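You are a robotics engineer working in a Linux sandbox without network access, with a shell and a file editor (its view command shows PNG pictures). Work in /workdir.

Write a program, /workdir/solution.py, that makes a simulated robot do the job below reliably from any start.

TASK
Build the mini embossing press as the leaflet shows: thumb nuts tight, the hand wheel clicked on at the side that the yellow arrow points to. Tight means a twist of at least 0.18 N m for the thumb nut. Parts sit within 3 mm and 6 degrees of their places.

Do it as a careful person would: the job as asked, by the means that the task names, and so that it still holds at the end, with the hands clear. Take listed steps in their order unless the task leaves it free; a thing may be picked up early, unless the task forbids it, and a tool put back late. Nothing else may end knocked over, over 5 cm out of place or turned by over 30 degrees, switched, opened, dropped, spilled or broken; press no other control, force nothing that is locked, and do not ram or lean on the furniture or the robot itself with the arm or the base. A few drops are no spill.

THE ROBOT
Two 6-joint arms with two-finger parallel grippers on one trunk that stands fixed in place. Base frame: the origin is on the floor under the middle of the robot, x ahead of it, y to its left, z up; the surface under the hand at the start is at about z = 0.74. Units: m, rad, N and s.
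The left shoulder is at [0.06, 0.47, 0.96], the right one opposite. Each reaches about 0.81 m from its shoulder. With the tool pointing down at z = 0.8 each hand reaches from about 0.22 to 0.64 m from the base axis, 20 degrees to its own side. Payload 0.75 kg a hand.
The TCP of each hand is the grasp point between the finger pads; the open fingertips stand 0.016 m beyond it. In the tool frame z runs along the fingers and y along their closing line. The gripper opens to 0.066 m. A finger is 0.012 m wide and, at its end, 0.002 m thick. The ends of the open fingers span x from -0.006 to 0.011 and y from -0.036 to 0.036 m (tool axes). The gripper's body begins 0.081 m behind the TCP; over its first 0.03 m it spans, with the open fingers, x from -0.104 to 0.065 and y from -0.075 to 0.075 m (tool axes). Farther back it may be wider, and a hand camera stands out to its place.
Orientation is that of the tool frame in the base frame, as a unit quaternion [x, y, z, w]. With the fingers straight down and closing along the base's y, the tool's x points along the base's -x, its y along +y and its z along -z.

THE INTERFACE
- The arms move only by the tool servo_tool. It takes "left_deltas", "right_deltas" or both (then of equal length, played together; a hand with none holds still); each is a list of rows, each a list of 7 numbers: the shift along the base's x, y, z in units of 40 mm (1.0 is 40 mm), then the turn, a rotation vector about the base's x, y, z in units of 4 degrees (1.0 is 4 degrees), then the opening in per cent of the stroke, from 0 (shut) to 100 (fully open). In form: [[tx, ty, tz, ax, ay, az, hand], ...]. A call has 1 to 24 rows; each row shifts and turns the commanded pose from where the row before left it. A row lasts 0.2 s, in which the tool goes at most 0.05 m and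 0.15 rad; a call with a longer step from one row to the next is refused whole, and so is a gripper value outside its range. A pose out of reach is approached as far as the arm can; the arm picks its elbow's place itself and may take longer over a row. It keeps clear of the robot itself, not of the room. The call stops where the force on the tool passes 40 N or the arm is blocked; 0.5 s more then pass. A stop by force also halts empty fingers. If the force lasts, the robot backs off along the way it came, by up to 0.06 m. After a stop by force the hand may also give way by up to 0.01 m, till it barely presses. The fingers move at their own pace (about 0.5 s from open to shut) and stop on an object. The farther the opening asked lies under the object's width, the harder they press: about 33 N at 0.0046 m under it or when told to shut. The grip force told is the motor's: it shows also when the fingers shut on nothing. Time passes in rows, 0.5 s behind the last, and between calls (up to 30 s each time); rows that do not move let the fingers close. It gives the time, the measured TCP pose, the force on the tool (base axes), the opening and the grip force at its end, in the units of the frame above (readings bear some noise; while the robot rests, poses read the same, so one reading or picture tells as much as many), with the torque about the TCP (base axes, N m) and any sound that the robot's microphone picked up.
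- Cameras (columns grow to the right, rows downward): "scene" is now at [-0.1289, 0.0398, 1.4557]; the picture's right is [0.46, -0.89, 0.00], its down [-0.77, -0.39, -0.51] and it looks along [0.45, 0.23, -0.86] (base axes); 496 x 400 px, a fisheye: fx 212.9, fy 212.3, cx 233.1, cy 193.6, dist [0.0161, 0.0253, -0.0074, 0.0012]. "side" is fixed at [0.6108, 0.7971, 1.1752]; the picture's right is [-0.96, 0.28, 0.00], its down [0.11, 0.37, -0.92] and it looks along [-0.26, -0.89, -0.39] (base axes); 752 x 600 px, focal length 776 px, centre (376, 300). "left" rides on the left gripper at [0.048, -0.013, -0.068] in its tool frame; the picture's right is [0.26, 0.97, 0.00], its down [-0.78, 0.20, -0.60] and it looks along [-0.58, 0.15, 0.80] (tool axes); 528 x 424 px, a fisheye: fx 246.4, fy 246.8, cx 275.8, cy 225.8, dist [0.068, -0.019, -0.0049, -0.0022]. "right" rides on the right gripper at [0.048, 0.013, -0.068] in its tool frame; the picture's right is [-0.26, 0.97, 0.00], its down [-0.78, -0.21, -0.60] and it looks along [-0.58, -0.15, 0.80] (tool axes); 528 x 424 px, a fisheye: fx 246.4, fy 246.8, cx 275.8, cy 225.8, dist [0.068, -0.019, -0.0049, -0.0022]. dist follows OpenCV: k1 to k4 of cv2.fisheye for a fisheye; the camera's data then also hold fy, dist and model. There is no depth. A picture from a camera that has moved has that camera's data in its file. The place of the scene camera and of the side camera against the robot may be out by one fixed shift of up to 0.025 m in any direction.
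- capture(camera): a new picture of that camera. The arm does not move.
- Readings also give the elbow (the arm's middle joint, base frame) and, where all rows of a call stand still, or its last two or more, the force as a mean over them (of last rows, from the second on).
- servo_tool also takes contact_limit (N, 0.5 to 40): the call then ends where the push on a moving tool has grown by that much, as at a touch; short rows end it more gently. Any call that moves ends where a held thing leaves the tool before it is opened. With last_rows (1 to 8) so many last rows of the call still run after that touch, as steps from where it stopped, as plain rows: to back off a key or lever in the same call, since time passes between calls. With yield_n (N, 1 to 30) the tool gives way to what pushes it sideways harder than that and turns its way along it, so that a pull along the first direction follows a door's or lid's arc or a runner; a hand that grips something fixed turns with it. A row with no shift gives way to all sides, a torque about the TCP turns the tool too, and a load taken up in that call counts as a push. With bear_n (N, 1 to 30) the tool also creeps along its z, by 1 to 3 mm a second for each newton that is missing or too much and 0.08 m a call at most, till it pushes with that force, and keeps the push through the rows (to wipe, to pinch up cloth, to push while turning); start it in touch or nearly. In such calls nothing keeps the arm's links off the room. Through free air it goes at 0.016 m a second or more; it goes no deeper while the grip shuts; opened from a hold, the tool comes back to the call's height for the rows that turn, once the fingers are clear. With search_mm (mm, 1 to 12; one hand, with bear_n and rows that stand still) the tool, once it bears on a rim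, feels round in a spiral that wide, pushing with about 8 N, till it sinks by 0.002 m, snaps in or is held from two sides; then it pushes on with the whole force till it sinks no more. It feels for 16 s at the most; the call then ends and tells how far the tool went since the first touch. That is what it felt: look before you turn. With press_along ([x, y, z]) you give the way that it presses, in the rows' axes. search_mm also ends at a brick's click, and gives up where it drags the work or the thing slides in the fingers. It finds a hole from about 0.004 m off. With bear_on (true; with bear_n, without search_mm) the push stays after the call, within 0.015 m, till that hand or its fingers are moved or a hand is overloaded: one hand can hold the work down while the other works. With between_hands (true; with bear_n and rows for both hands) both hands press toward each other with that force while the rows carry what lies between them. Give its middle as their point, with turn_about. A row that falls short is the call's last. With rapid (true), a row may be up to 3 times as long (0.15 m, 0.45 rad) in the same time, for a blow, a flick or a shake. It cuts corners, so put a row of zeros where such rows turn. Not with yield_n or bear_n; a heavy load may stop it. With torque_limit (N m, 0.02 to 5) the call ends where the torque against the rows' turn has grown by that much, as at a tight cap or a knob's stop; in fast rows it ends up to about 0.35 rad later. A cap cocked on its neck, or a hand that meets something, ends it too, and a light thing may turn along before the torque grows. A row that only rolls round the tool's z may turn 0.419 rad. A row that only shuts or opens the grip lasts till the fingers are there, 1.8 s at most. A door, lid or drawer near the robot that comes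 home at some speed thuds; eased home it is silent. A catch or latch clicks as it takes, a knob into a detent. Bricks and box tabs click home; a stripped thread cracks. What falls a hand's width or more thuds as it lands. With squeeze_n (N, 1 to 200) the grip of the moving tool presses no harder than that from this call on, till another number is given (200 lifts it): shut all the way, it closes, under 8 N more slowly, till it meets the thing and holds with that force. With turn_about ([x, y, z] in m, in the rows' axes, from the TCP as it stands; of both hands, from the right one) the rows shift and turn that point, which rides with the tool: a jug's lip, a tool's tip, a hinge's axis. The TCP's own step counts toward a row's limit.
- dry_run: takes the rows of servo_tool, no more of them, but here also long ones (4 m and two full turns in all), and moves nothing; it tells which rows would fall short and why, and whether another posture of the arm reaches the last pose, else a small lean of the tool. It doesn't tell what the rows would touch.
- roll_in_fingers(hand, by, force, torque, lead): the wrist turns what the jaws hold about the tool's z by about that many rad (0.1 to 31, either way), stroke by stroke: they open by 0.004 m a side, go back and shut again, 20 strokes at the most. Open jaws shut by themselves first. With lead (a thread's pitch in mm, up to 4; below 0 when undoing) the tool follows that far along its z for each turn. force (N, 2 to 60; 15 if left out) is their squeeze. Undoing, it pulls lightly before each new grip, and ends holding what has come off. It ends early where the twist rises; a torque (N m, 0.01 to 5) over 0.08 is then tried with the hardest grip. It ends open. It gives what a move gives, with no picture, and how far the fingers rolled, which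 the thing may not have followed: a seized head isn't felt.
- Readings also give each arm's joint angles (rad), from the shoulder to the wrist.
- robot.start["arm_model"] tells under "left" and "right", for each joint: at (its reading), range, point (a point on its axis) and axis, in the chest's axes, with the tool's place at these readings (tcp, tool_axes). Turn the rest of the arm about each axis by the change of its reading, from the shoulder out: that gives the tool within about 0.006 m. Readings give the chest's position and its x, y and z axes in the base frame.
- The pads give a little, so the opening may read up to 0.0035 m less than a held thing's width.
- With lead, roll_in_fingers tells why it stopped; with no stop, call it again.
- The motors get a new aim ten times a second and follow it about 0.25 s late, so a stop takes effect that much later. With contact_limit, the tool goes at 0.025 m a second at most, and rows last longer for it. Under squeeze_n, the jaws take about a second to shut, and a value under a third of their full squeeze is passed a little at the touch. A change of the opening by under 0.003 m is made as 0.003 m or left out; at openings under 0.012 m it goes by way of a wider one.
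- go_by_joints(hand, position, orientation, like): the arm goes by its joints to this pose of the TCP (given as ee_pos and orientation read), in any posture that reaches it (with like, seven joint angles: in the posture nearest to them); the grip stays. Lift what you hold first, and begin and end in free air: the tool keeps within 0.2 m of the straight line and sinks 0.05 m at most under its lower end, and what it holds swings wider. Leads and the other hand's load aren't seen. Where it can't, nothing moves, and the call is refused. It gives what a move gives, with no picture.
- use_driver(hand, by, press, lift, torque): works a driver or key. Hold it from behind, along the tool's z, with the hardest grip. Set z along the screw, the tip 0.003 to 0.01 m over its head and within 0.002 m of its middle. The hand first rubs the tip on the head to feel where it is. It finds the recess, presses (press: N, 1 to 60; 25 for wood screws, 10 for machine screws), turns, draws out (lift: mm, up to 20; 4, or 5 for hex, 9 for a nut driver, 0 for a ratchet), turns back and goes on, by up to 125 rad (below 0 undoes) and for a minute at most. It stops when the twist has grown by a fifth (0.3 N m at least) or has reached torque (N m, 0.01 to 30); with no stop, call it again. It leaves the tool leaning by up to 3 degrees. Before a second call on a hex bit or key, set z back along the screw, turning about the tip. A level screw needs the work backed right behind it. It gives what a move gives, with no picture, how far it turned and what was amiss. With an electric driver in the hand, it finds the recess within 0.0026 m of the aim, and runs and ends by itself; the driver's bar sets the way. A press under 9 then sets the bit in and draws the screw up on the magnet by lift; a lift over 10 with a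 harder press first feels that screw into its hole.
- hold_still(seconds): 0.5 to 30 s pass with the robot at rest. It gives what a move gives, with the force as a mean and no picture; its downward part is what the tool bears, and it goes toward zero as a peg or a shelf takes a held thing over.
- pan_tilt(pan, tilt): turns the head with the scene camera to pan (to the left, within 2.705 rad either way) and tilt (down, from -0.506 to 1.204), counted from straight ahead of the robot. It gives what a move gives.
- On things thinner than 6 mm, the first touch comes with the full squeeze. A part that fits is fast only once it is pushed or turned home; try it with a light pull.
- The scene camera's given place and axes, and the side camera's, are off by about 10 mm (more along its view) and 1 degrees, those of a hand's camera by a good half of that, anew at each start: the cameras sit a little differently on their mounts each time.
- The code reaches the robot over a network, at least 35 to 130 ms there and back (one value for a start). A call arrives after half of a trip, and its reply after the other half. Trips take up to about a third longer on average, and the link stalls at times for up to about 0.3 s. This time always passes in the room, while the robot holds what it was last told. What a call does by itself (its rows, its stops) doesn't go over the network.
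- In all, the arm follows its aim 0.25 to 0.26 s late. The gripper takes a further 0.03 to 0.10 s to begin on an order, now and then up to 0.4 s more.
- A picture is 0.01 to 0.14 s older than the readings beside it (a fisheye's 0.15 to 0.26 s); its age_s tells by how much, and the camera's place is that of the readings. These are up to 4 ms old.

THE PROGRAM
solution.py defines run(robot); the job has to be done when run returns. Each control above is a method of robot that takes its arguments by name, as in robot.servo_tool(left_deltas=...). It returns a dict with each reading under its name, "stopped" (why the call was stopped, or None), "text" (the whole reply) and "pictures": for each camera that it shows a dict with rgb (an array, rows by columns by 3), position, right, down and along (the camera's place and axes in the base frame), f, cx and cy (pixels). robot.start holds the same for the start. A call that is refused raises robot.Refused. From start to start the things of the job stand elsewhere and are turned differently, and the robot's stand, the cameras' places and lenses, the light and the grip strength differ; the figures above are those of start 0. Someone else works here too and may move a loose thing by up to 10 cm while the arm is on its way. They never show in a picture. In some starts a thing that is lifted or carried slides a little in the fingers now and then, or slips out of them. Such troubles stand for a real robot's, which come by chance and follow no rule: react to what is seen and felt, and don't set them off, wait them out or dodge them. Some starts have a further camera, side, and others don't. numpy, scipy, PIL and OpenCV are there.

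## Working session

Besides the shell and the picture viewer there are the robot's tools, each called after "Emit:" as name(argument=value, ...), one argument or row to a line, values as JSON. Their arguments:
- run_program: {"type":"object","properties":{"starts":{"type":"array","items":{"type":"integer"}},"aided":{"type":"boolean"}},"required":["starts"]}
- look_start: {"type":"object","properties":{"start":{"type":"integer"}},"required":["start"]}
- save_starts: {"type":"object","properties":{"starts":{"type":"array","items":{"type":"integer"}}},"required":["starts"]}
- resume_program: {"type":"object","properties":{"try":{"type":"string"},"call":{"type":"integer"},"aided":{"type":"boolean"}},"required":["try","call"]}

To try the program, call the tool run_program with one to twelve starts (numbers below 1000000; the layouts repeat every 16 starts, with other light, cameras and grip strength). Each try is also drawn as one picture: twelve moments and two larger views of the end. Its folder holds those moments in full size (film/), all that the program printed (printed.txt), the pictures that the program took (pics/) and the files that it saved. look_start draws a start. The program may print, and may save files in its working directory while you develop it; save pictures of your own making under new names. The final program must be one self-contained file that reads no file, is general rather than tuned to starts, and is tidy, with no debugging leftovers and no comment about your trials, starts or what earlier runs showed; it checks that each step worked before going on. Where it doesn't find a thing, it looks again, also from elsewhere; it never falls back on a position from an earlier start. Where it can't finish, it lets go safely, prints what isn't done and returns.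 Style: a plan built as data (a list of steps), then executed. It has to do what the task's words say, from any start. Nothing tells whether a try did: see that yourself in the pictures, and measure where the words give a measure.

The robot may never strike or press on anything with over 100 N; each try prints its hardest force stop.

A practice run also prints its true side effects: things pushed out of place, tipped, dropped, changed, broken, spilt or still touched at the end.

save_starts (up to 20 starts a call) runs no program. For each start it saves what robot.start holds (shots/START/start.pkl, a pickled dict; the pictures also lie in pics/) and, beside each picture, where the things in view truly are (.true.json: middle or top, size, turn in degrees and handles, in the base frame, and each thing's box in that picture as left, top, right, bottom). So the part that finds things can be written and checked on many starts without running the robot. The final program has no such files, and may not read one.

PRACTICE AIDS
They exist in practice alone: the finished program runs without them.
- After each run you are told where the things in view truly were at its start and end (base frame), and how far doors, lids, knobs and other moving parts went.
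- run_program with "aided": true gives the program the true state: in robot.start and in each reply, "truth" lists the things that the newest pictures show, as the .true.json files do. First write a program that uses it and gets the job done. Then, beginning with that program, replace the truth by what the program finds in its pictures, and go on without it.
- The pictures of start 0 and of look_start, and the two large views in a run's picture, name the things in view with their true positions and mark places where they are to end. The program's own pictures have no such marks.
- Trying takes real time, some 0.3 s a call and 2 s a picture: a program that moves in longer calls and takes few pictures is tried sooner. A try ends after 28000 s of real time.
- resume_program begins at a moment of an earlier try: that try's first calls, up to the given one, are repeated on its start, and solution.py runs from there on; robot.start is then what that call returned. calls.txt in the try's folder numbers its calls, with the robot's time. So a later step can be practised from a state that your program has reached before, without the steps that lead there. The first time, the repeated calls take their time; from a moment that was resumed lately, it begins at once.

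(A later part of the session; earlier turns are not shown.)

```bash
cd /workdir; cat src/l_press.py src/m_plan.py
```

```text
# ---------------------------------------------------------------- moving the press, and fastening

UPRIGHT_REACH = 0.56
WRIST_TURN = 2.6
NUT_TRAVEL, PITCH = 7.3 * MM, 1 * MM
NUT_HOLD, HOLD_PLAY = np.array([2.5, 0, 13.5]) * MM, np.array([1.8, 2.5, 2.2]) * MM
NUT_OPENING, NUT_CLOSING, NUT_LIFT = 40 * MM, 14 * MM, 12 * MM
NUT_GRIPPED, FACET = 22 * MM, 0.6
LIGHT_GRIP, HARD_GRIP = 20, 200
# Twists as the wrist reads them, with its own friction of some 0.04 N m.
SNUG, TIGHT_ENOUGH, TIGHT = 0.1, 0.24, 0.3
NUT_TOP = 103
HOLD_DOWN = 14


class Mechanic(Fitter):

    def best_stand(self, fixed):
        """The shift that best brings all studs within reach of an upright hand, and the parts in its way."""
        board, = self.known("board")
        shifts = ground([-0.18, -0.18], [0.03, 0.18], 0)[1::2, 1::2].reshape(-1, 3)
        studs = apply(self.base.T, np.c_[STUDS, np.zeros(4)] * MM) + shifts[:, None]
        spans = np.array([np.linalg.norm((studs - hand.foot(hand.error)[:3] @ np.r_[hand.shoulder, 1])[..., :2], axis=-1)
                          for hand in self.hands])
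        cost = 6 * np.maximum(spans.min(0).max(1) - UPRIGHT_REACH, 0) + 0.5 * spans.mean(2).max(0) \
            + 0.3 * np.linalg.norm(shifts, axis=1) + 0.04 * shifts.any(1)
        corners = apply(self.base.T, np.array([(i * PLATE[0], j * PLATE[1], 0) for i in SIDES for j in SIDES]))
        cost[(np.abs(apply(inv(board.T), corners + shifts[:, None])[..., :2]) > [0.16, 0.33]).any((1, 2))] += 1
        way = (np.linspace(0, 1, 8)[:, None, None] * shifts @ self.base.T[:3, :3])[..., None, :2]
        blocks = {}
        for thing in self.loose() + self.known("cradles"):
            gaps = (np.abs(apply(inv(self.base.T), thing.hull()[::3])[:, :2] - way) - PLATE).max(-1).min(-1)
            blocks[thing] = gaps.min(0) < np.minimum(gaps[0] - 2 * MM, 20 * MM)
            cost += blocks[thing] * (9 if thing in fixed else dict(nut=0.04, block=0.06, bed=0.08).get(thing.kind, 1))
        best = cost.argmin()
        return shifts[best], [thing for thing, blocked in blocks.items() if blocked[best]]

    def clear_way(self):
        """Move aside what keeps the press from its best stand. Returns the shift to that stand."""
        fixed = self.known("cradles")
        for _ in range(8):
            shift, blockers = self.best_stand(fixed)
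            note("DRAW", shift, [b.kind for b in blockers], round(self.robot.t), len(self.robot.log))
            if not blockers:
                return shift
            ghosts = [Body("base", shifted(self.base.T, shift * share)) for share in (0.5, 1)]
            stands = blockers[0].T[2, 2] > 0.9
            hops, _ = plan_hops(self, [spot for spot in resting_spots(self, blockers[0], ghosts)
                                       if spot.T[2, 2] > 0.9 or not stands])
            if hops:
                self.take(hops[0])
                self.set_down(hops[0])
            else:
                fixed.append(blockers[0])
        return self.best_stand(fixed + self.loose())[0]

    def draw_near(self, step):
        """Slide the press towards the arms."""
        shift = self.clear_way()
        if np.linalg.norm(shift) < 5 * MM:
            return
        spot = Spot(self, self.base, self.base.T, 0 * Z).charge(Spot(self, self.base, shifted(self.base.T, shift), 0 * Z).cost)
        hops, _ = cheapest_chain([[spot], [spot]], 12.0)
        if not hops:
            raise Trouble("no way to grip the base")
        hand = hops[0].hand
        self.pinch(hops[0])
        start, grasp = hand.T, inv(hand.T) @ self.base.T
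        for _ in range(12):
            left = (start[:3, 3] + shift - hand.T[:3, 3]) * [1, 1, 0.5]
            note("  drag", left / MM, between(hand.T, hand.tool(hand.want))[:3] / MM, between(start, hand.T)[3:] / DEG)
            if np.linalg.norm(left) < 6 * MM or apart(hand.T, hand.tool(hand.want))[0] > 0.09:
                break
            self.lean(hand, shifted(hand.tool(hand.want), unit(left) * np.clip(np.linalg.norm(left), 0.01, 0.04)), 6 * MM)
        self.play({hand: hand.easing()}, 2)
        self.base.put(levelled(hand.T @ grasp, self.base.T[2, 3]))
        hand.want = hand.q
        self.let_go(hand, hops[0].take_opening)
        self.locate_resting(self.inspect(self.base), self.base, 8 * MM)

    def roll(self, hand, nut, to, pace=0.4, rise=0.0, still=0, **options):
        """Turn the wrist to this angle, while its other two joints keep the fingers round the nut's axis."""
        hold = apply(inv(hand.T), nut.T[:3, 3])
        rows = hand.rows(hand.line(hand.T, backed(hand.T, rise), 6 * MM)) if rise else []
        start, turn = hand.want, hand.sense * to - hand.want[5]
        sway = hand.jacobian(start)[:2, 3:5]
        for share in eased(abs(turn) / pace):
            q = start + np.r_[np.zeros(5), turn * share]
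            q[3:5] -= np.linalg.solve(sway, (apply(hand.chain(q), hold) - apply(hand.chain(start), hold))[:2])
            rows += hand.rows([q], 2.9)
        self.play({hand: rows}, still, rapid=True, **options)

    def start_thread(self, hand, nut, step):
        """Set the nut on its stud and turn it by most of a turn, until it holds against a light pull."""
        for attempt in range(8):
            self.line_up(hand, step, rot(Z * 2.4 * attempt) @ X * 0.25 * MM * attempt)
            self.dip(hand, step, (step.travel - 2.5) * MM)
            hand.load = None
            self.roll(hand, nut, WRIST_TURN, 0.25)
            low = hand.T
            self.lean(hand, shifted(low, 5 * MM * Z), 2 * MM)
            note("  pulled", (hand.T - low)[:3, 3] / MM)
            if hand.T[2, 3] < low[2, 3] + 2.3 * MM:
                return self.leave_nut(hand, nut, step, 2 * WRIST_TURN)
            self.roll(hand, nut, -WRIST_TURN)
            hand.load = nut
            self.measure(hand, nut, None)
        raise Trouble("the nut does not take the thread")

    def screw_on(self, hop, step):
        hand = hop.hand
        wrist = hand.solve(self.tool_for(hand, step, 0))[5]
        turn = pose(R=about(2, -WRIST_TURN - hand.sense * wrist))
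        hand.grasp, hand.meant = hand.grasp @ turn, hand.meant @ turn
        hand.carry()
        self.hover(hand, step, watched=False)
        self.start_thread(hand, hop.source.part, step)
        self.seat_nut(hand, hop.source.part, step)

    def upright(self, spot):
        return spot.charge(np.where(spot.tools[..., 2, 2] < -0.999, 0, np.inf))

    def reach_nut(self, nut):
        """Bring an open hand over a nut that is on its stud, and return that hand."""
        T = levelled(nut.T, nut.T[2, 3])
        spot = self.upright(Spot(self, nut, T))
        hops, _ = cheapest_chain([[spot], [spot]], 12.0)
        if not hops:
            raise Trouble("no way to reach the nut")
        hand = hops[0].hand
        self.park(self.other(hand))
        hand.opening = NUT_OPENING
        above = hand.solve(backed(T @ hops[0].take, 25 * MM))
        self.travel(hand, np.r_[above[:5], -hand.sense * WRIST_TURN])
        return hand

    def new_hold(self, hand, nut, squeeze):
        """Centre the open fingers on a nut by a picture, and close them."""
        self.measure(hand, nut, None, (12, 8, 5, 3, 2))
        upright = turn_to(hand.T[:3, 2], -Z) @ hand.T[:3, :3]
        for attempt in self.swoops(hand, pose(nut.T[:3, 3] - upright @ NUT_HOLD, upright), NUT_LIFT * Z):
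            miss = apply(inv(hand.T), nut.T[:3, 3]) - NUT_HOLD
            note("   hold", miss / MM)
            if (np.abs(miss) < HOLD_PLAY * (1 + attempt / 6)).all():
                break
        self.relax(hand, NUT_CLOSING, squeeze)
        if hand.gap < NUT_GRIPPED:
            raise Trouble("the fingers have missed the nut")

    def leave_nut(self, hand, nut, step, turned):
        """Let go of a nut that has been turned down its stud by this angle, rise and turn the wrist back."""
        nut.T = self.seat(step, np.clip(self.height(nut, step) - PITCH * turned / (2 * np.pi), 0, NUT_TRAVEL))
        hand.opening = NUT_OPENING
        self.relax(hand, NUT_OPENING)
        self.roll(hand, nut, -WRIST_TURN, rise=NUT_LIFT, still=2)

    def run_down(self, hand, nut, step):
        """Spin a nut down until it is snug, with a grip too light to harm the thread."""
        for _ in range(16):
            self.new_hold(hand, nut, LIGHT_GRIP)
            with contextlib.suppress(Trouble):
                self.roll(hand, nut, WRIST_TURN, 0.4 if self.height(nut, step) > 1.8 * MM else 0.25, torque_limit=SNUG)
            wrist = hand.sense * hand.q[5]
            snug = wrist < WRIST_TURN - 0.1 or hand.twist > 2 * SNUG or hand.gap < NUT_GRIPPED
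            note("  stroke", self.offset(nut, step)[:3] / MM, (inv(hand.T) @ nut.T)[:3, 3] / MM, round(hand.twist, 2), round(hand.gap / MM, 1), round(hand.q[5], 2))
            self.leave_nut(hand, nut, step, wrist + WRIST_TURN)
            if snug and self.height(nut, step) < 2.5 * MM:
                return
        raise Trouble("the nut does not get snug")

    def seat_nut(self, hand, nut, step):
        self.run_down(hand, nut, step)
        self.slide(hand, backed(hand.T, NUT_LIFT))
        self.check_seat(hand, nut, step, None)

    def wring(self, hand, nut):
        """Turn a nut on, little by little, until it is tight or the twist has not grown over
        a whole facet of its rim. Returns the greatest twist that was felt for a while."""
        twists, peak = [0, 0], 0
        wrist = peak_at = hand.sense * hand.want[5]
        while peak < TIGHT and wrist < min(peak_at + FACET, WRIST_TURN) and hand.gap > NUT_GRIPPED:
            wrist += np.interp(twists[-1], (SNUG, TIGHT), (0.07, 0.025))
            self.roll(hand, nut, wrist)
            twists.append(hand.twist)
            note("  turn", round(hand.q[5], 3), round(hand.want[5] - hand.q[5], 3), round(hand.twist, 2), round(hand.gap / MM, 1), (inv(hand.T) @ nut.T)[:3, 3] / MM)
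            if np.mean(twists[-3:]) > peak:
                peak, peak_at = np.mean(twists[-3:]), wrist
        return peak

    def tighten(self, step):
        nut = min(self.base.riders, key=lambda part: apart(part.T, self.seat(step))[0])
        hand = self.reach_nut(nut)
        for _ in range(4):
            self.new_hold(hand, nut, HARD_GRIP)
            twist = self.wring(hand, nut)
            note("  wrung", round(twist, 3))
            self.leave_nut(hand, nut, step, 0)
            if twist >= TIGHT_ENOUGH:
                return self.slide(hand, backed(hand.T, NUT_LIFT))
            if twist < 1.5 * SNUG:
                self.run_down(hand, nut, step)
        raise Trouble("the nut does not get tight")

    def click_on(self, hop, step):
        """Push the wheel home while the other hand holds the press down and against it, and try it with a pull."""
        hand, wheel, other, out = hop.hand, hop.source.part, self.other(hop.hand), self.outward(step)
        self.heard = ""
        self.enter(hand, step, self.hover(hand, step))
        home = hand.solve(self.tool_for(hand, step, 0))
        stand = self.poise(other, [(x, y, NUT_TOP) for x, y in STUDS if y > 0], 25 * DEG, ROOM)
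        note("  brace", stand)
        hand.load = None
        self.strain((hand, hand.want, 0 * Z), (other, stand, -HOLD_DOWN * Z))
        for force in np.arange(0, 26, 1.5):
            self.strain((hand, home, -out * force), (other, stand, 0.6 * out * force - HOLD_DOWN * Z))
            wheel.T = hand.T @ hand.grasp
            note("  pushed", force, self.offset(wheel, step)[:3] / MM, self.offset(wheel, step)[3:] / DEG, other.T[:3, 3] / MM)
            if self.heard or self.height(wheel, step) < -8 * MM:
                break
        home, pushed = hand.q, hand.T[:3, 3]
        self.strain((hand, hand.q, 3.5 * out), (other, stand, -HOLD_DOWN * Z))
        fast = (hand.T[:3, 3] - pushed) @ out < 7 * MM
        note("  pulled", (hand.T[:3, 3] - pushed) / MM)
        self.strain((hand, home, -3 * out), (other, stand, -HOLD_DOWN * Z))
        note("  back", (hand.T[:3, 3] - pushed) / MM)
        self.play({hand: hand.easing(), other: other.easing()}, 2)
        self.slide(other, shifted(other.T, 30 * MM * Z))
        if not fast:
            hand.load = wheel
            raise Trouble("the wheel does not click on")
        self.let_go(hand, hop.leave_opening)
        self.check_seat(hand, wheel, step, None)
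# ---------------------------------------------------------------- the plan

# A step names what to do and with which part. The rest is in mm and in the press's frame:
#   place    the part's seat                      travel   the length of its way in
#   drop     where it may be let go, over that    tips     its leading points
#   play     the room that those have             ledge    how far behind the mouth a second one lies
#   strokes  moves that settle it while held      shove    the way in which an open finger then settles it
#   out      the way in which it would come out
Step = collections.namedtuple("Step", "action kind place travel drop tips play ledge strokes shove out",
                              defaults=[None] * 5 + [0, (), (), Z])
FRAME_TIPS, ROLLER_TIPS = [(-27, 0, 0), (27, 0, 0)], [(0, -38, 0), (0, 38, 0)]
BLOCK_TIPS, BED_TIPS = [(0, -10, -10), (0, 10, -10)], [(-16, 0, 0), (16, 0, 0)]

PLAN = [
    Step("survey", "kit"),
    Step("draw_near", "base"),
    *(Step("slide_home", "frame", (0, y, 0), 95.3, 0, FRAME_TIPS, 1.1, 7.5) for y in (-48, 48)),
    Step("slide_home", "rubber", (0, 0, 20), 63.5, 2, ROLLER_TIPS, 1.2),
    *(Step("slide_home", "bed", (x, 0, 0), 16, 8, BED_TIPS, 1.1) for x in (49, -49)),
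    *(Step("slide_home", "block", (0, y, 38.2), 52, 8, BLOCK_TIPS, 0.7, 4, shove=(0, y / 48, 0)) for y in (-48, 48)),
    Step("slide_home", "steel", (0, 0, 56.4), 27.1, 0, ROLLER_TIPS, 1.2, 0, [(0, y, -3) for y in (-7, 7, 0)]),
    Step("slide_home", "bridge", (0, 0, 78), 17.3, 0, [(x, y, 0) for x, y in STUDS], 1.1, 7.5, [(0, 0, -3)]),
    *(Step("screw_on", "nut", (x, y, 95.5), 7.3, 7.3, [(0, 0, -7.5)], 1.3) for x, y in STUDS),
    *(Step("tighten", "nut", (*STUDS[k], 95.5)) for k in (0, 3, 1, 2)),
    Step("click_on", "wheel", (0, -63, 57), 13.2, 6, [(0, 0, 0)], 1.0, out=-Y),
    Step("withdraw", "hands"),
]
TRIES = 5


class Builder(Mechanic):

    def targets(self, step):
        lift = self.outward(step) * ((step.travel - step.drop) * MM + HOVER)
        spots = [Spot(self, part, self.seat(step, step.drop * MM), lift) for part in self.loose(step.kind)]
        return [self.upright(spot) for spot in spots] if step.kind == "nut" else spots

    def attempt(self, step):
        if step.travel is None:
            return getattr(self, step.action)(step)
        part = self.on_guides(step)
        if part and step.action == "screw_on":
            return self.seat_nut(self.reach_nut(part), part, step)
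        if part and self.height(part, step) < 3 * MM:
            return self.mount(part, step)
        for _ in range(5):
            hops, cost = plan_hops(self, self.targets(step))
            note("STEP", step.kind, step.place, [hop.hand.name + str(round(angle(hop.target.T[:3, :3] @ hop.leave[:3, 2], -Z) / DEG)) for hop in hops or []], round(cost, 2), round(self.robot.t), len(self.robot.log))
            if not hops:
                break
            self.take(hops[0])
            if hops[0].target.lift is not REST_LIFT:
                return getattr(self, step.action)(hops[0], step)
            self.set_down(hops[0])
        raise Trouble("no way to bring the " + step.kind + " to its place")

    def free_hands(self):
        for hand in self.hands:
                self.put_back(hand)

    def perform(self, step):
        """Do one step. After a mishap, free the hands, look over the table and try again."""
        for tries in range(TRIES):
            try:
                if tries and step.action != "survey":
                    self.take_stock([(step.kind, pose(np.array(step.place) * MM))] if step.travel else [])
                return self.attempt(step)
            except Exception as trouble:
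                note("TROUBLE", trouble, len(self.robot.log), traceback.format_exc().replace("\n", " ").split("in attempt")[-1][-600:])
                last = trouble
                self.free_hands()
        raise last

    def withdraw(self, step):
        """Take both hands well clear of the press."""
        for hand in self.hands:
            hand.opening = OPEN
            self.park(hand)
```

```bash
cd /workdir; cat src/e_hand.py src/g_cell.py
```

```text
# ---------------------------------------------------------------- driving one arm

DEAD_BAND = np.array([2.0, 14.0, 5.5, 2.5, 3.5, 2.5]) * 1e-3
RECOIL = np.array([10.0, 6, 9, 21, 9, 19]) * 1e-3
STIFFNESS = np.array([45.0, 265, 227, 10, 37, 10])
SAG = 0.045
OPEN = 66 * MM
ROW_SHIFT, ROW_TURN = 0.048, 0.145
MIRROR = np.diag([1.0, -1, 1, 1])


def eased(rows):
    """Shares of a way at the end of each row, for a move that would take that many rows at full speed."""
    speeds = np.r_[0.5, np.ones(int(rows)), 0.6, 0.25]
    return np.cumsum(speeds) / speeds.sum()


class Bulk:
    """Several bodies taken as one, to tell clearances."""

    def __init__(self, bodies):
        self.solids = Solids.joined([body.solids() for body in bodies])
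        self.points = np.concatenate([body.hull() for body in bodies])
        self.girth = np.concatenate([body.shape.girth for body in bodies])

    def clearance(self, other, T, limit):
        """The gap between this bulk and another placed at T, at most limit."""
        return min(self.solids.distance(apply(T, other.points), other.girth, limit),
                   other.solids.distance(apply(inv(T), self.points), self.girth, limit))


class Hand(Arm):
    """An arm with its gripper, and what has been asked of them.

    `q` is where the joints are and `want` where they should be. The motors are sent to `aim`,
    which leads `want` by the sag and by `slack`, the part of the friction's dead band taken up."""

    def __init__(self, start, name):
        super().__init__(start, name)
        self.name = name
        self.bias, self.snaps = np.zeros(6), 0
        self.read(start)
        self.want = self.q
        self.slack = np.zeros(6)
        self.aim = self.q - self.sag(self.q)
        self.opening = OPEN
        self.load = None
        self.grasp = self.meant = self.hop = self.way_out = self.clear_at = None

    def read(self, reply):
        self.told = told_pose(reply, self.name)
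        self.q = self.joints(nudged(self.told, self.bias))
        self.gap = reply[self.name + "_finger_gap"]
        self.twist = -self.told[:3, 2] @ reply[self.name + "_moment"]

    def reread(self, q):
        """Take over the posture that comes with a picture, and learn from it the bias of the other readings."""
        self.snaps += 1
        self.bias += (between(self.told, self.chain(q)) - self.bias) / min(self.snaps, 12)
        self.want, self.q = self.want + q - self.q, q
        self.carry()

    @property
    def T(self):
        return self.tool(self.q)

    def carry(self):
        if self.load:
            self.load.put(self.T @ self.grasp)

    def loosen_load(self, shift, turn):
        """Let a fit slide and turn the load between the pads, but hardly out of their plane."""
        slip = self.grasp @ inv(self.meant)
        load, T = self.load, self.T
        load.prior = T @ pose(slip[:3, 3] * [1, 0, 1], about(1, rotvec(slip[:3, :3])[1])) @ self.meant
        at_pads = np.eye(6)
        at_pads[:3, 3:] = cross(np.eye(3), T[:3, 3] - load.T[:3, 3]).T
        at_pads = np.kron(np.eye(2), T[:3, :3].T) @ at_pads
        load.info = at_pads.T @ sigmas([shift, 0.4 * MM, shift], [0.4 * DEG, turn, 0.4 * DEG]) @ at_pads

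    def gripper(self, T, gap):
        """The two fingers and the palm, with the tool at T."""
        out = pose(Y * gap / 2)
        return [Body("finger", T @ out), Body("finger", T @ MIRROR @ out),
                Body("palm", T if self.side > 0 else T @ MIRROR)]

    @functools.lru_cache(None)
    def bulk(self, gap):
        return Bulk(self.gripper(np.eye(4), gap))

    def forearm(self, q):
        """The forearm's pose."""
        _, places, axes = self.chain(q + self.error[:6], True)
        along = axes[3] * self.sense
        return self.foot(self.error) @ pose(places[3], np.c_[along, axes[1], cross(along, axes[1])])

    def bodies(self):
        return self.gripper(self.T, self.gap) + [Body("forearm", self.forearm(self.q))]

    def sag(self, q):
        reach = np.linalg.norm((self.chain(q)[:3, 3] - self.shoulder)[:2])
        return np.array([0, SAG * reach, 0, 0, 0, 0])

    def rows_to(self, aim, pace=1):
        """Rows that take the command to these joint angles."""
        step = between(self.chain(self.aim), self.chain(aim))
        self.aim = aim
        count = int(max(np.linalg.norm(step[:3]) / ROW_SHIFT, np.linalg.norm(step[3:]) / ROW_TURN) / pace) + 1
        row = np.r_[step[:3] / 0.04, step[3:] / (4 * DEG)] / count
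        return [row.tolist() + [float(100 * np.clip(self.opening / OPEN, 0, 1))]] * count

    def rows(self, path, pace=1):
        """Rows that lead the joints along the path, crossing the dead band where a joint turns back."""
        rows = []
        for q in path:
            step = q - self.want
            slack = np.where(np.abs(step) > 2e-4, np.sign(step) * DEAD_BAND, self.slack)
            rows += self.rows_to(self.aim + step + slack - self.slack - self.sag(q) + self.sag(self.want), pace)
            self.want, self.slack = q, slack
        return rows

    def easing(self):
        """Rows that take all strain off the joints without moving them."""
        aim = self.aim + self.q - self.want - self.slack
        self.want, self.slack = self.q, np.zeros(6)
        start = self.aim
        return [row for share in eased(np.abs(aim - start).max() / 0.03) for row in self.rows_to(start + (aim - start) * share)]

    def forget_aim(self):
        """After a stop the robot commands the pose that it has."""
        self.want, self.slack, self.aim = self.q, self.sag(self.q), self.q

    def give(self, q, force, torque=(0, 0, 0)):
        """How far the joints must be asked beyond q for the tool to push and twist that hard."""
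        return self.jacobian(q).T @ np.r_[force, torque] / STIFFNESS

    def trim(self, miss, lever, tolerance):
        """The joint step that best makes up for a small miss of the point at `lever` from the TCP.
        A joint that would have to turn back is used only if that is worth its uncertain dead band."""
        J = self.jacobian(self.q + self.error[:6])
        J[:3] += cross(J[3:].T, lever).T
        J, miss = J / tolerance[:, None], miss / tolerance
        best, least = np.zeros(6), miss @ miss
        for used in itertools.product((0, 1), repeat=5):
            K = J * np.r_[1, used]
            step = np.linalg.solve(K.T @ K + np.eye(6) / 0.03 ** 2, K.T @ miss)
            doubt = (0.15 * np.abs(np.sign(step) * DEAD_BAND - self.slack) + 3e-4) * (step != 0)
            cost = ((J @ step - miss) ** 2).sum() + ((J * doubt) ** 2).sum()
            if cost < least:
                best, least = step, cost
        return best

    def ramp(self, start, end):
        """A short, slow path from one posture to another."""
        return [start + (end - start) * share for share in eased(np.abs(end - start).max() / 0.02)]

    def swing(self, start, end, shift=0.034, turn=0.12):
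        """A path from one posture to another, straight in joint space and gentle at its ends."""
        marks = [self.chain(start + (end - start) * t) for t in np.linspace(0, 1, 7)]
        moves = np.array([apart(a, b) for a, b in zip(marks, marks[1:])])
        return [start + (end - start) * t for t in eased((moves / [shift, turn]).max() * 6)]

    def line(self, start, end, shift=0.008, turn=0.06):
        """A path of the true tool from one pose to another, straight in space."""
        step = between(start, end)
        rows = max(np.linalg.norm(step[:3]) / shift, np.linalg.norm(step[3:]) / turn)
        return list(self.solve(np.array([nudged(start, step * t) for t in eased(rows)])))

    def swoop(self, start, end):
        """A path by way of one pose to another. Every joint is drawn back at the first,
        so that friction holds them all alike at the second."""
        first, last = self.solve(start), self.solve(end)
        recoil = np.sign(last - first + 5e-4) * RECOIL
        return self.line(self.tool(self.want), start, 12 * MM) \
            + [first - recoil * share for share in (1, 1, 0.6, 0.25)] + self.line(start, end, 3 * MM)

    def leaning(self, x, y, z, heading, tilt, veer=0):
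        """Poses whose camera looks along `heading` and whose fingers lean away from the shoulder, or `veer` off that."""
        x, y, z, heading, tilt, veer = np.broadcast_arrays(x, y, z, heading, tilt, veer)
        out = np.arctan2(y - self.shoulder[1], x - self.shoulder[0]) + veer
        T = np.tile(np.eye(4), x.shape + (1, 1))
        T[..., :3, :3] = about(2, out) @ about(1, -tilt) @ about(2, heading - out) @ DOWN
        T[..., :3, 3] = np.stack([x, y, z], -1)
        return T
# ---------------------------------------------------------------- moving and looking

class Trouble(Exception):
    """Something did not go as it should."""


ROOM = 18 * MM
LIFTS = [np.array([0, shoulder, elbow, 0, pitch, 0]) for shoulder, elbow, pitch in
         ((0, 0, 0), (-0.15, 0, 0.15), (-0.4, 0.3, 0.1), (-0.3, 0, 0.3), (-0.7, 0.5, 0.2))]


class Lookouts:
    """The poses, well above everything on the table, from which one hand may take a picture."""

    def __init__(self, hand, view):
        self.hand, self.view = hand, view
        self.tools = hand.leaning(*np.meshgrid(
            np.arange(0.25, 0.63, 0.04), hand.side * np.arange(-0.14, 0.57, 0.04), (0.925, 0.975),
            np.arange(0, 360, 30) * DEG, np.array([0, 15, 30, 42]) * DEG)).reshape(-1, 4, 4)
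        self.update(np.inf)

    def update(self, farthest):
        """Keep those that the arm reaches as now calibrated, and map the part of the picture between the fingers."""
        hand, view = self.hand, self.view
        q = hand.solve(self.tools)
        usable = (hand.comfort(q) > 0.1) & (self.tools[:, 0, 3] < farthest)
        self.q, self.cameras = q[usable], self.tools[usable] @ hand.eye()
        fingers = Solids.joined([finger.solids(4 * MM) for finger in hand.gripper(np.eye(4), OPEN)[:2]])
        free = np.zeros(view.valid.shape, np.uint8)
        for pixels in np.array_split(np.argwhere(view.valid), 30):
            ends = apply(hand.eye(), view.rays(pixels[:, ::-1]))
            free[tuple(pixels.T)] = fingers.hit(hand.eye()[:3, 3], ends) > 1
        self.margin = cv2.distanceTransform(free, cv2.DIST_L2, 5) / view.focal[0]

    def sight(self, point):
        """For each lookout: how far off a point is, and by what angle it is clear of fingers and frame."""
        local = np.einsum("ki,kij->kj", point - self.cameras[:, :3, 3], self.cameras[:, :3, :3])
        return np.linalg.norm(local, axis=-1), self.margin[self.view.cell(self.view.pixels(local))]

    def ranked(self, body, hiders, bonus=1):
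        """The numbers of good lookouts for a body, best first."""
        distance, margin = self.sight(body.middle())
        merit = np.clip(margin / (0.1 + body.shape.reach / distance), 0, 1) * bonus / distance
        shortlist, points = np.argsort(-merit)[:800:4], body.hull()[::4]
        shown = [(hiders.hit(self.cameras[k, :3, 3], points) > 1).mean() for k in shortlist]
        return shortlist[np.argsort(-merit[shortlist] * shown)]

    def varied(self, centre, radius, farthest, count, taken):
        """Postures that all show a ball, as unlike each other and those already taken as can be."""
        distance, margin = self.sight(centre)
        spare = np.minimum(margin - radius / distance, 2 * (farthest - distance))
        q = self.q[spare >= min(0, np.sort(spare)[-8 * count])]
        scale, chosen = np.array([2, 1.5, 1.5, 1.5, 1.5, 0.6]), []
        for _ in range(count):
            others = np.array(taken + chosen or [q.mean(0)])
            chosen.append(q[np.linalg.norm((q[:, None] - others) * scale, axis=2).min(1).argmax()])
        return chosen


class Cell:
    """The robot, and what it knows of the things before it."""

    def __init__(self, robot):
        self.robot = robot
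        self.hands = [Hand(robot.start, name) for name in HANDS]
        self.lookouts = {hand: Lookouts(hand, View(robot.start["pictures"][hand.name])) for hand in self.hands}
        self.furniture = Body("furniture", np.eye(4))
        self.things, self.mishaps = [], []
        self.heard = ""

    def other(self, hand):
        return self.hands[hand is self.hands[0]]

    def command(self, tool, **arguments):
        reply = getattr(self.robot, tool)(**arguments)
        self.heard += reply.get("heard") or ""
        for hand in self.hands:
            hand.read(reply)
            hand.carry()
        return reply

    def play(self, rows, still=1, **options):
        """Send each hand its rows, and some still ones after them. A stop raises Trouble."""
        count = max(map(len, rows.values())) + still
        deltas = {hand.name + "_deltas": own + [[0] * 6 + own[-1][6:]] * (count - len(own))
                  for hand, own in rows.items()}
        for first in range(0, count, 24):
            try:
                reply = self.command("servo_tool", **{name: own[first:first + 24] for name, own in deltas.items()}, **options)
                stop = reply["stopped"]
            except self.robot.Refused as refusal:
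                stop = refusal
            if stop:
                for hand in rows:
                    hand.forget_aim()
                raise Trouble(stop)

    def lead(self, hand, path, still=1):
        """Lead an arm along a path of joint angles."""
        if not np.isfinite(path).all():
            raise Trouble("out of reach")
        self.play({hand: hand.rows(path)}, still)

    def follow(self, hand, path, still=1):
        """The same for a free arm, which has no strain in it wherever it ends."""
        self.lead(hand, path, still)
        hand.want = hand.q

    def slide(self, hand, T, speed=0.012):
        self.follow(hand, hand.line(hand.T, T, speed))

    def set_fingers(self, hand, opening, squeeze=200):
        hand.opening = opening
        self.play({hand: hand.rows_to(hand.aim)}, squeeze_n=squeeze)

    def relax(self, hand, opening, squeeze=200):
        """Take the strain off the arm, and set the fingers."""
        rows = hand.easing()
        hand.opening = opening
        self.play({hand: rows + hand.rows_to(hand.aim)}, squeeze_n=squeeze)

    def obstacles(self, hand=None, but=()):
        """Everything that stands about, with the other arm if a hand is given."""
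        arm = self.other(hand).bodies() if hand else []
        return Bulk([body for body in [self.furniture] + self.things + arm if body not in but])

    def route(self, hand, goal):
        """A path to a posture that keeps clear of everything, or None."""
        load = [Body(hand.load.kind, hand.grasp)] if hand.load else []
        world = self.obstacles(hand, [hand.load])
        gripper, forearm = Bulk(hand.gripper(np.eye(4), max(hand.gap, hand.opening)) + load), \
            Bulk([Body("forearm", np.eye(4))])

        def room(q):
            return min(world.clearance(gripper, hand.tool(q), ROOM), world.clearance(forearm, hand.forearm(q), ROOM))

        ends = [(hand.tool(q)[:3, 3], room(q)) for q in (hand.q, goal)]

        def clear(q):
            place = hand.tool(q)[:3, 3]
            wanted = min(ROOM, *(gap - 2 * MM + 0.15 * np.linalg.norm((place - end)[:2]) for end, gap in ends))
            return room(q) >= wanted and (hand.comfort(q) > min(0, hand.comfort(hand.q)) - 0.1)

        @functools.lru_cache(None)
        def passable(a, b):
            return all(clear(q) for q in hand.swing(np.array(a), np.array(b), 0.015, 0.1))

        def exits(q):
            T = hand.tool(q)
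            firsts = [q] + [hand.solve(U) for U in (shifted(T, 0.05 * Z), shifted(T, 0.09 * Z), backed(T, 0.06))]
            return [[q, first, first + up] for first in firsts if np.isfinite(first).all() for up in LIFTS]

        def length(marks):
            legs = np.linalg.norm(np.diff(marks, axis=0), axis=1)
            return legs.sum() + 0.1 * np.count_nonzero(legs)

        for marks in sorted((out + back[::-1] for out in exits(hand.q) for back in exits(goal)), key=length):
            legs = [(a, b) for a, b in zip(marks, marks[1:]) if (a != b).any()]
            if all(passable(tuple(a), tuple(b)) for a, b in sorted(legs, key=lambda leg: length(leg))):
                return [q for a, b in legs for q in hand.swing(a, b)] or [goal]
        return None

    def travel(self, hand, goal):
        """Go to a posture, after sending the other arm home if it is in the way."""
        if not np.isfinite(goal).all():
            raise Trouble("out of reach")
        arm = Bulk(hand.gripper(hand.tool(goal), OPEN) + [Body("forearm", hand.forearm(goal))])
        crowded = arm.clearance(Bulk(self.other(hand).bodies()), np.eye(4), 2 * ROOM) < 2 * ROOM
        path = None if crowded else self.route(hand, goal)
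        if path is None:
            self.park(self.other(hand))
            path = self.route(hand, goal)
        if path is None:
            raise Trouble("no clear way for the " + hand.name + " arm")
        self.follow(hand, path, 2)

    def park(self, hand):
        home = hand.solve(hand.leaning(0.33, 0.38 * hand.side, 1.0, -0.4 * hand.side, 0))
        if np.abs(hand.q - home).max() > 0.1:
            path = self.route(hand, home)
            if path is None:
                raise Trouble("no clear way home for the " + hand.name + " arm")
            self.follow(hand, path, 0)

    def snap(self, hand):
        view = View(self.robot.capture(camera=hand.name)["pictures"][hand.name], hand)
        hand.reread(view.q)
        view.gap, view.beside = hand.gap, [body.solids() for body in self.other(hand).bodies()[:3]]
        self.mask_fingers(view, 1 * MM)
        return view

    def mask_fingers(self, view, margin):
        view.hiders = view.beside + [finger.solids(margin)
                                     for finger in view.arm.gripper(view.arm.tool(view.q), view.gap)[:2]]

    def tour(self, hand, postures):
        """Take a picture in each of these postures, nearest first."""
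        views, postures = [], list(postures)
        while postures:
            goal = postures.pop(int(np.abs(np.array(postures) - hand.q).max(1).argmin()))
            try:
                self.travel(hand, goal)
            except Trouble:
                continue
            views.append(self.snap(hand))
        return views

    def inspect(self, body):
        """A picture of a body from each hand that can get near enough."""
        hiders = self.obstacles(but=[body] + body.riders).solids
        views = []
        for hand, lookouts in self.lookouts.items():
            best = lookouts.ranked(body, hiders)[0]
            if np.linalg.norm(lookouts.cameras[best, :3, 3] - body.middle()) < 0.4:
                hand.opening = OPEN
                views += self.tour(hand, [lookouts.q[best]])
        return views
```

```bash
cd /workdir; cat src/i_grips.py src/j_handle.py
```

```text
# ---------------------------------------------------------------- ways to hold the parts

PAD_MIDDLE = 3.5 * MM


def turns(axis, count, flip=None):
    """Poses turned evenly about an axis, and each of them also turned over about `flip`."""
    poses = [pose(R=R) for R in about(axis, np.arange(count) * 2 * np.pi / count)]
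    return np.array(poses + [T @ pose(R=about(flip, np.pi)) for T in poses if flip is not None])


class Grips:
    """The ways to pinch one kind of part. Each site gives the point between the pads, the axis
    along which they close, the width there, how far beyond the TCP that point is held (all in mm)
    and a cost. The fingers may come from all round that axis."""

    def __init__(self, symmetries, *sites, middle=PAD_MIDDLE):
        self.symmetries = symmetries
        rows = []
        for centre, across, width, depth, cost in sites:
            first = X if across is Z else Z
            for side, turn in itertools.product(SIDES, np.arange(0, 360, 6) * DEG):
                ahead = rot(across * turn) @ first
                R = np.c_[cross(side * across, ahead), side * across, ahead]
                rows.append((pose(np.array(centre) * MM - R @ [middle, 0, depth * MM], R), width * MM, cost))
        self.tools, self.widths, self.costs = (np.array(column) for column in zip(*rows))

    def nearest(self, T, like):
        """Of the poses in which the part looks as it does at T, the one nearest to `like`."""
        twins = T @ self.symmetries
        return twins[np.einsum("sij,ij->s", twins[:, :3, :3], like[:3, :3]).argmax()]


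GRIPS = dict(
    base=Grips(turns(2, 2), ((49, 0, 10), X, 40, 9, 0), ((65, 0, 10), Y, 8, 9, 1.5)),
    frame=Grips(turns(2, 2), ((19, 0, 62), Y, 18.2, 8, 0), ((21, 0, 69), Y, 18.2, 10, 0.1),
                ((21.7, 0, 73), X, 30.5, 11, 0.8), *(((21.7, y, 45), X, 30.5, 11, 0.8) for y in (-2, 2))),
    bed=Grips(turns(2, 2), ((0, 0, 25), Y, 52, 8, 0), ((12, 0, 26), Y, 52, 9, 0.1), ((20, 0, 28), Y, 52, 10, 0.2),
              ((0, 0, 28), X, 58, 10, 0.3), ((0, 10, 29), X, 58, 10, 0.4), ((0, 17, 29), X, 58, 10, 0.5),
              ((0, 0, 18), Z, 35.7, 8, 0.3)),
    block=Grips(turns(2, 2, 1), ((0, 0, 2), Y, 23.9, 10, 0), ((0, 0, 0), Y, 23.9, 11, 0.05),
                ((0, 0, 0), Z, 24.5, 11, 0.1), ((0, 10.5, 2), X, 20.6, 10, 0.4)),
    rubber=Grips(turns(1, 36, 2), *(((0, y, 0), X, 32, 11, cost) for y, cost in ((0, 0), (12, 0.15), (22, 0.4)))),
    steel=Grips(turns(1, 36), ((0, -1, 0), X, 32, 10.5, 0)),
    bridge=Grips(turns(2, 2), ((0, 0, 20), X, 13.2, 10, 0), ((0, 0, 21), Y, 29.8, 10, 0.1)),
    nut=Grips(turns(2, 18), ((0, 0, 0), X, 25.6, 12, 0), middle=2.5 * MM),
    ball=Grips(turns(2, 36), ((0, 0, 1), X, 32, 13, 0), ((0, 0, 3), X, 32, 15, 0.5)),
    wheel=Grips(turns(1, 24), ((0, -18, 0), X, 53.4, 9, 0), ((0, -18, 18), Y, 19.9, 9, 0.2)),
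)
RESTS = dict(POSTURES, frame=POSTURES["frame"][:2], bed=POSTURES["bed"][:2], bridge=POSTURES["bridge"][:1],
             wheel=POSTURES["wheel"][1:])
ROLLERS = ("rubber", "steel")
PLAYS = np.array([8, 5.5, 3.5]) * MM
BACK_OFF = 45 * MM
REST_LIFT = 25 * MM * Z
HOP_COST = 0.8
GRIPPER_CORNERS = np.array([(-1, 0, 16), (9.5, 0, 16), (-114, 0, -95), (62, 0, -72)]) * MM


class Spot:
    """One pose of a part, where it comes from or goes to by `lift`, with the cost of every way to
    hold it there: by hand, symmetry and grip. Clearances are checked only when a way is wanted.
    With `twist` the fingers come askew by that angle, and turn the part on the table as they close.
    With `anyhow` they take it like a ball, whichever of its edges they meet.
    Ways like those that have ended in a mishap cost more."""

    def __init__(self, cell, part, T, lift=REST_LIFT, twist=0, anyhow=False):
        self.cell, self.part, self.T, self.lift, self.anyhow = cell, part, T, lift, anyhow
        self.grips = GRIPS["ball" if anyhow else part.kind]
        stance = pose(T[:3, 3]) if anyhow else nudged(T, np.r_[0 * Z, twist * Z])
        self.tools = stance @ self.grips.symmetries[:, None] @ self.grips.tools
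        self.cost = np.full((2,) + self.tools.shape[:2], np.inf)
        self.openings, self.world = {}, None
        lowest = (self.tools[..., 2, :3] @ GRIPPER_CORNERS.T).min(-1) + self.tools[..., 2, 3] \
            - np.abs(self.tools[..., 2, 1]) * self.grips.widths / 2
        above = (self.tools[..., 2, 2] < -0.2) & (lowest > min(BOARD_TOP, apply(T, part.shape.hull)[:, 2].min()) + MM)
        tools = self.tools[above]
        lifted = tools + pose(lift) - np.eye(4)
        for cost, hand in zip(self.cost, cell.hands):
            comfort = np.minimum(hand.comfort(hand.solve(tools)), hand.comfort(hand.solve(lifted)))
            strain = np.exp(-np.maximum(comfort, 0) / 0.12) + 0.3 * np.arccos(-tools[:, 2, 2].clip(-1, 1)) ** 2
            cost[above] = np.where(comfort > 0.03, strain, np.inf)
        self.charge(self.grips.costs / 2 + 2 * abs(twist) + sum(
            (np.abs(self.tools - tool)[..., :3, :] < [0.4, 0.4, 0.4, 0.02]).all((-1, -2)) for tool in cell.mishaps))

    def charge(self, extra):
        """Add to the cost of each way."""
        self.cost += extra
        self.least = self.cost.min(1)
        return self

    def room(self, hand, tool, width):
        """The clearance of the gripper as it comes and goes, and the opening that gives most of it."""
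        if self.world is None:
            others = [body for body in [self.cell.furniture] + self.cell.things
                      if body is not self.part and not (body.kind == "cradles" and self.part.kind in ROLLERS)]
            self.world = Bulk(others), Bulk(others + [Body(self.part.kind, self.T)])

        def along(world, opening, way):
            gripper, gap = hand.bulk(opening), PLAYS[0]
            for share in (0, 0.15, 0.35, 0.6, 1):
                gap = gap if gap <= 0 else min(gap, world.clearance(gripper, shifted(tool, way * share), gap))
            return gap

        best, widest = 0, None
        carrying = along(self.world[0], width, self.lift)
        for play in PLAYS:
            opening = min(width + 2 * play, OPEN)
            gap = best < min(play, carrying) and along(self.world[1], opening, -tool[:3, 2] * BACK_OFF)
            if gap > best:
                best, widest = gap, opening
        return min(best, carrying), widest

    def way(self, h, g):
        """The cheapest way with this hand and grip that has room, if any has."""
        while True:
            way = h, self.cost[h, :, g].argmin(), g
            if np.isinf(self.cost[way]) or way in self.openings:
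                return way
            gap, self.openings[way] = self.room(self.cell.hands[h], self.tools[way[1:]], self.grips.widths[g])
            self.cost[way] += (2.5 * MM / max(gap, 1.2 * MM)) ** 2 - 0.1 - min(gap / MM - 1.2, 0) if gap > 0 else np.inf
            self.least[h, g] = self.cost[h, :, g].min()
            if np.isfinite(self.cost[way]):
                return way


class Hop:
    """One hand takes a part at one spot and puts it down at another. `take` and `leave`
    are the tool's poses in the part's frame there, which differ by a symmetry at most."""

    def __init__(self, source, target, h, g):
        self.source, self.target = source, target
        self.hand, self.width = source.cell.hands[h], source.grips.widths[g]
        ways = [(spot, spot.way(h, g)) for spot in (source, target)]
        self.cost = sum(spot.cost[way] for spot, way in ways)
        self.take, self.leave = (inv(spot.T) @ spot.tools[way[1:]] for spot, way in ways)
        self.take_opening, self.leave_opening = (spot.openings.get(way) for spot, way in ways)


def cheapest_chain(stages, budget):
    """Cheap hops through one spot of each stage, and their cost; none if that exceeds the budget."""
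    best, patience = None, 30
    for _ in range(1500):
        tables = [np.array([spot.least.ravel() for spot in stage]) for stage in stages]
        holding = [tables[0]]
        for table in tables[1:-1]:
            holding.append(table + (table + holding[-1].min(0)).min(1, keepdims=True) + HOP_COST)
        total = tables[-1] + holding[-1].min(0)
        if not patience or total.min() > budget - 0.02:
            break
        chain, to = [], total.min(1).argmin()
        for n in range(len(stages) - 2, -1, -1):
            since, way = np.unravel_index((holding[n] + tables[n + 1][to]).argmin(), holding[n].shape)
            chain.insert(0, Hop(stages[n][since], stages[n + 1][to], *divmod(way, tables[0].shape[1] // 2)))
            to = since
        cost = sum(hop.cost + HOP_COST for hop in chain) - HOP_COST
        if cost < budget:
            best, budget = chain, cost
        patience -= cost < budget + 1.5
    return best, budget


def free_places(cell, part, kept_free=()):
    """Places on the board where the part can be set down to be taken afresh."""
    board, = cell.known("board")
    reach = np.linalg.norm((part.shape.hull - part.shape.middle)[:, :2], axis=1).max()
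    places = apply(board.T, ground([-0.15 + reach, -0.32 + reach], [0.15 - reach, 0.32 - reach], 0)[::2, ::2].reshape(-1, 3))
    others = [thing for thing in [*cell.things, *kept_free] if thing not in (board, part)]
    free = cKDTree(np.concatenate([thing.hull() for thing in others])[:, :2]).query(places[:, :2])[0] - reach
    for thing in others:
        free[thing.solids().contain(places + 5 * MM * Z)] = 0
    far = np.max([np.linalg.norm(places - hand.shoulder, axis=1) for hand in cell.hands], 0)
    merit, chosen = np.where(free > (28 if kept_free else 12) * MM, np.minimum(free, 0.04) - 0.15 * far, -np.inf), []
    while len(chosen) < 5 and np.isfinite(merit.max()):
        chosen.append(places[merit.argmax()])
        merit[np.linalg.norm(places - chosen[-1], axis=1) < 0.08] = -np.inf
    return chosen


def resting_spots(cell, part, kept_free=()):
    return [Spot(cell, part, lying(part.kind, R, place))
            for place in free_places(cell, part, kept_free) for R in rotations_of(part.kind, RESTS)]


def lift_for(cell, part):
    """How a part comes free: from within the press it must rise above the studs."""
    points = apply(inv(cell.base.T), part.hull())
    if (np.abs(points.mean(0)[:2]) < PLATE).all():
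        return Z * max(STUD_TOP * MM - points[:, 2].min(), REST_LIFT[2])
    return REST_LIFT


def plan_hops(cell, targets):
    """How best to bring a part to one of these spots: straight there, or by way of one or two rests.
    A block that no good grip reaches is first brought nearer anyhow."""
    best, cost = None, 14.0
    ends, rests = {}, {}
    for spot in targets:
        ends.setdefault(spot.part, []).append(spot)
    for stops, part in itertools.product(range(3), ends):
        if cost > stops * (HOP_COST + 0.4) + 0.6:
            if stops and part not in rests:
                rests[part] = resting_spots(cell, part)
            if not stops or rests[part]:
                twists = np.arange(-24, 25, 12) * DEG if part.kind == "bridge" else [0]
                sources = [Spot(cell, part, part.T, lift_for(cell, part), twist) for twist in twists]
                chain, cost = cheapest_chain([sources] + [rests.get(part)] * stops + [ends[part]], cost)
                best = chain or best
    for part in ends:
        if part.kind == "block" and cost > 4 and np.linalg.norm(part.T[:2, 3] - cell.known("board")[0].T[:2, 3], np.inf) > 0.14:
            nearer = [Spot(cell, part, lying("block", part.T[:3, :3], place), anyhow=True) for place in free_places(cell, part)]
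            chain, extra = cheapest_chain([[Spot(cell, part, part.T, anyhow=True)], nearer], cost - 2.5)
            best, cost = chain or best, extra + 2.5
    return best, cost
# ---------------------------------------------------------------- taking and setting down

HOVER = 14 * MM
ROUGH = np.r_[1.3 * MM, 1.3 * MM, 1.3 * MM, 1.5 * DEG, 1.5 * DEG, 1.5 * DEG]


def ring(size):
    """No nudge at all, then level nudges all round of this size and of twice this size."""
    return [np.zeros(6)] + [np.r_[about(2, turn) @ X * radius, 0 * Z] for radius in (size, 2 * size) for turn in range(6)]


class Handler(Survey):
    """Takes parts up and sets them down."""

    def miss(self, hand, goal, point):
        """The shift at a point, and the turn, that would take the tool to the goal."""
        motion = goal @ inv(hand.T)
        return np.r_[apply(motion, point) - point, rotvec(motion[:3, :3])]

    def bring(self, hand, goal, point=None, tolerance=ROUGH, tries=3):
        """Move the tool straight to a pose near by, and trim it by the readings."""
        point = goal[:3, 3] if point is None else point
        if (np.abs(self.miss(hand, goal, point)) > 3 * ROUGH).any():
            self.slide(hand, goal)
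        for _ in range(tries):
            miss = self.miss(hand, goal, point)
            note("   trim", miss[:3] / MM, miss[3:] / DEG)
            if (np.abs(miss) <= tolerance).all():
                break
            step = hand.trim(miss, point - hand.T[:3, 3], tolerance)
            self.follow(hand, [hand.want + step * share for share in eased(1)], 2)

    def lean(self, hand, goal, speed, still=2):
        """Lead the tool straight to a pose that it may not get to, keeping count of the strain."""
        self.lead(hand, hand.line(hand.tool(hand.want), goal, speed), still)

    def locate(self, views, thing, nudges):
        """Fit a thing to new pictures, starting afresh from each nudge in turn until it matches them well."""
        before, best, least = thing.T, thing.T, SEEN
        for nudge in nudges:
            thing.put(nudged(before, nudge))
            quality = match(fit(views, [thing] + thing.riders, [thing], (14, 9, 5, 3, 2), self.things))
            if quality > least:
                best, least = thing.T, quality
            if quality > CLEARLY_SEEN:
                break
        note("  locate", thing.kind, round(least, 2), round(quality, 2), between(before, best)[:3] / MM, between(before, best)[3:] / DEG, nudge.any())
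        thing.put(best)
        if least == SEEN:
            raise Trouble("the " + thing.kind + " is not where it should be")

    def locate_resting(self, views, thing, doubt):
        thing.loosen([doubt, doubt, 2 * MM], np.array([0.7, 0.7, 4]) * MM / thing.shape.reach)
        self.locate(views, thing, ring(1.5 * doubt))

    def check_load(self, hand):
        """See how the part lies between the fingers."""
        part, anyhow = hand.load, hand.hop.source.anyhow
        if abs(hand.gap - hand.hop.width + 1.5 * MM) > (13 if anyhow else 5) * MM:
            raise Trouble("the " + part.kind + " is not properly in the hand")
        if anyhow:
            return
        view = self.snap(hand)
        hand.loosen_load(3 * MM, 6 * DEG)
        slips = [pose(X * x + Z * z, about(1, turn * DEG)) for turn in (0, 10, -10, 22, -22)
                 for x, z in np.array([(0, 0), (0, 5), (5, 0), (-5, 0)]) * MM]
        self.locate([view], part, [between(part.T, hand.T @ slip @ hand.grasp) for slip in slips])
        hand.grasp = inv(hand.T) @ part.T

    def pinch(self, hop):
        """Close the fingers on a part, correcting the way to it by pictures."""
        hand, part = hop.hand, hop.source.part
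        self.park(self.other(hand))
        hand.opening = hop.take_opening
        self.travel(hand, hand.solve(backed(part.T @ hop.take, BACK_OFF)))
        planned = part.T
        for back, doubt in ((32 * MM, 4 * MM), (0, 1.5 * MM)):
            self.locate_resting([self.snap(hand)], part, doubt)
            if np.greater(apart(planned, part.T), (8 * MM, 10 * DEG)).any():
                raise Trouble("the " + part.kind + " has been moved")
            self.bring(hand, backed(part.T @ hop.take, back))
        self.set_fingers(hand, 0)
        note("  gap", round(hand.gap / MM, 1), round(hop.width / MM, 1))
        hand.want = hand.q

    def take(self, hop):
        hand = hop.hand
        self.mishaps.append(hop.source.T @ hop.take)
        self.pinch(hop)
        hand.load, hand.hop, hand.way_out = hop.source.part, hop, None
        hand.grasp = hand.meant = inv(hop.leave)
        self.slide(hand, shifted(hand.T, hop.source.lift + 8 * MM * Z))
        self.check_load(hand)
        self.mishaps.pop()

    def let_go(self, hand, opening):
        """Take the strain off the arm, open the fingers and draw them back."""
        hand.load = None
        self.relax(hand, opening)
        hand.want = hand.q
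        self.slide(hand, backed(hand.T, BACK_OFF))

    def set_down(self, hop):
        hand, part, spot = hop.hand, hop.source.part, hop.target
        self.travel(hand, hand.solve(shifted(spot.T, spot.lift) @ inv(hand.grasp)))
        self.check_load(hand)
        self.bring(hand, shifted(spot.T, 4 * MM * Z) @ inv(hand.grasp))
        self.lean(hand, shifted(spot.T, -2 * MM * Z) @ inv(hand.grasp), 3 * MM)
        self.let_go(hand, hop.leave_opening)
        part.T = spot.T
        if spot.anyhow:
            return self.take_stock()
        self.locate_resting([self.snap(hand)], part, 4 * MM)

    def carry_back(self, hand):
        """Take a held part back to where it came from, unless it sticks in the press."""
        if hand.way_out is not None:
            inside = hand.T
            self.lean(hand, shifted(inside, hand.way_out * (hand.way_out @ (hand.clear_at - inside[:3, 3]))), 4 * MM)
            if hand.way_out @ (hand.clear_at - hand.T[:3, 3]) > HOVER - 2 * MM:
                return self.lean(hand, inside, 4 * MM)
        origin = hand.hop.source.T @ hand.hop.take
        self.travel(hand, hand.solve(shifted(origin, hand.hop.source.lift)))
        self.slide(hand, shifted(origin, 3 * MM * Z), 4 * MM)

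    def put_back(self, hand):
        """Free a hand after a mishap, and get it clear of the things about it."""
        self.play({hand: hand.easing()}, 0)
        part, gripping = hand.load, hand.gap > max(hand.opening + 2 * MM, 5 * MM)
        if part and gripping:
            with contextlib.suppress(Trouble):
                self.carry_back(hand)
            return self.let_go(hand, hand.hop.take_opening)
        if part:
            part.T = hand.hop.source.T
        if part or self.obstacles().clearance(Bulk(hand.bodies()[:3]), np.eye(4), ROOM) < ROOM:
            self.let_go(hand, min(hand.gap + 12 * MM, OPEN) if gripping else hand.opening)
```

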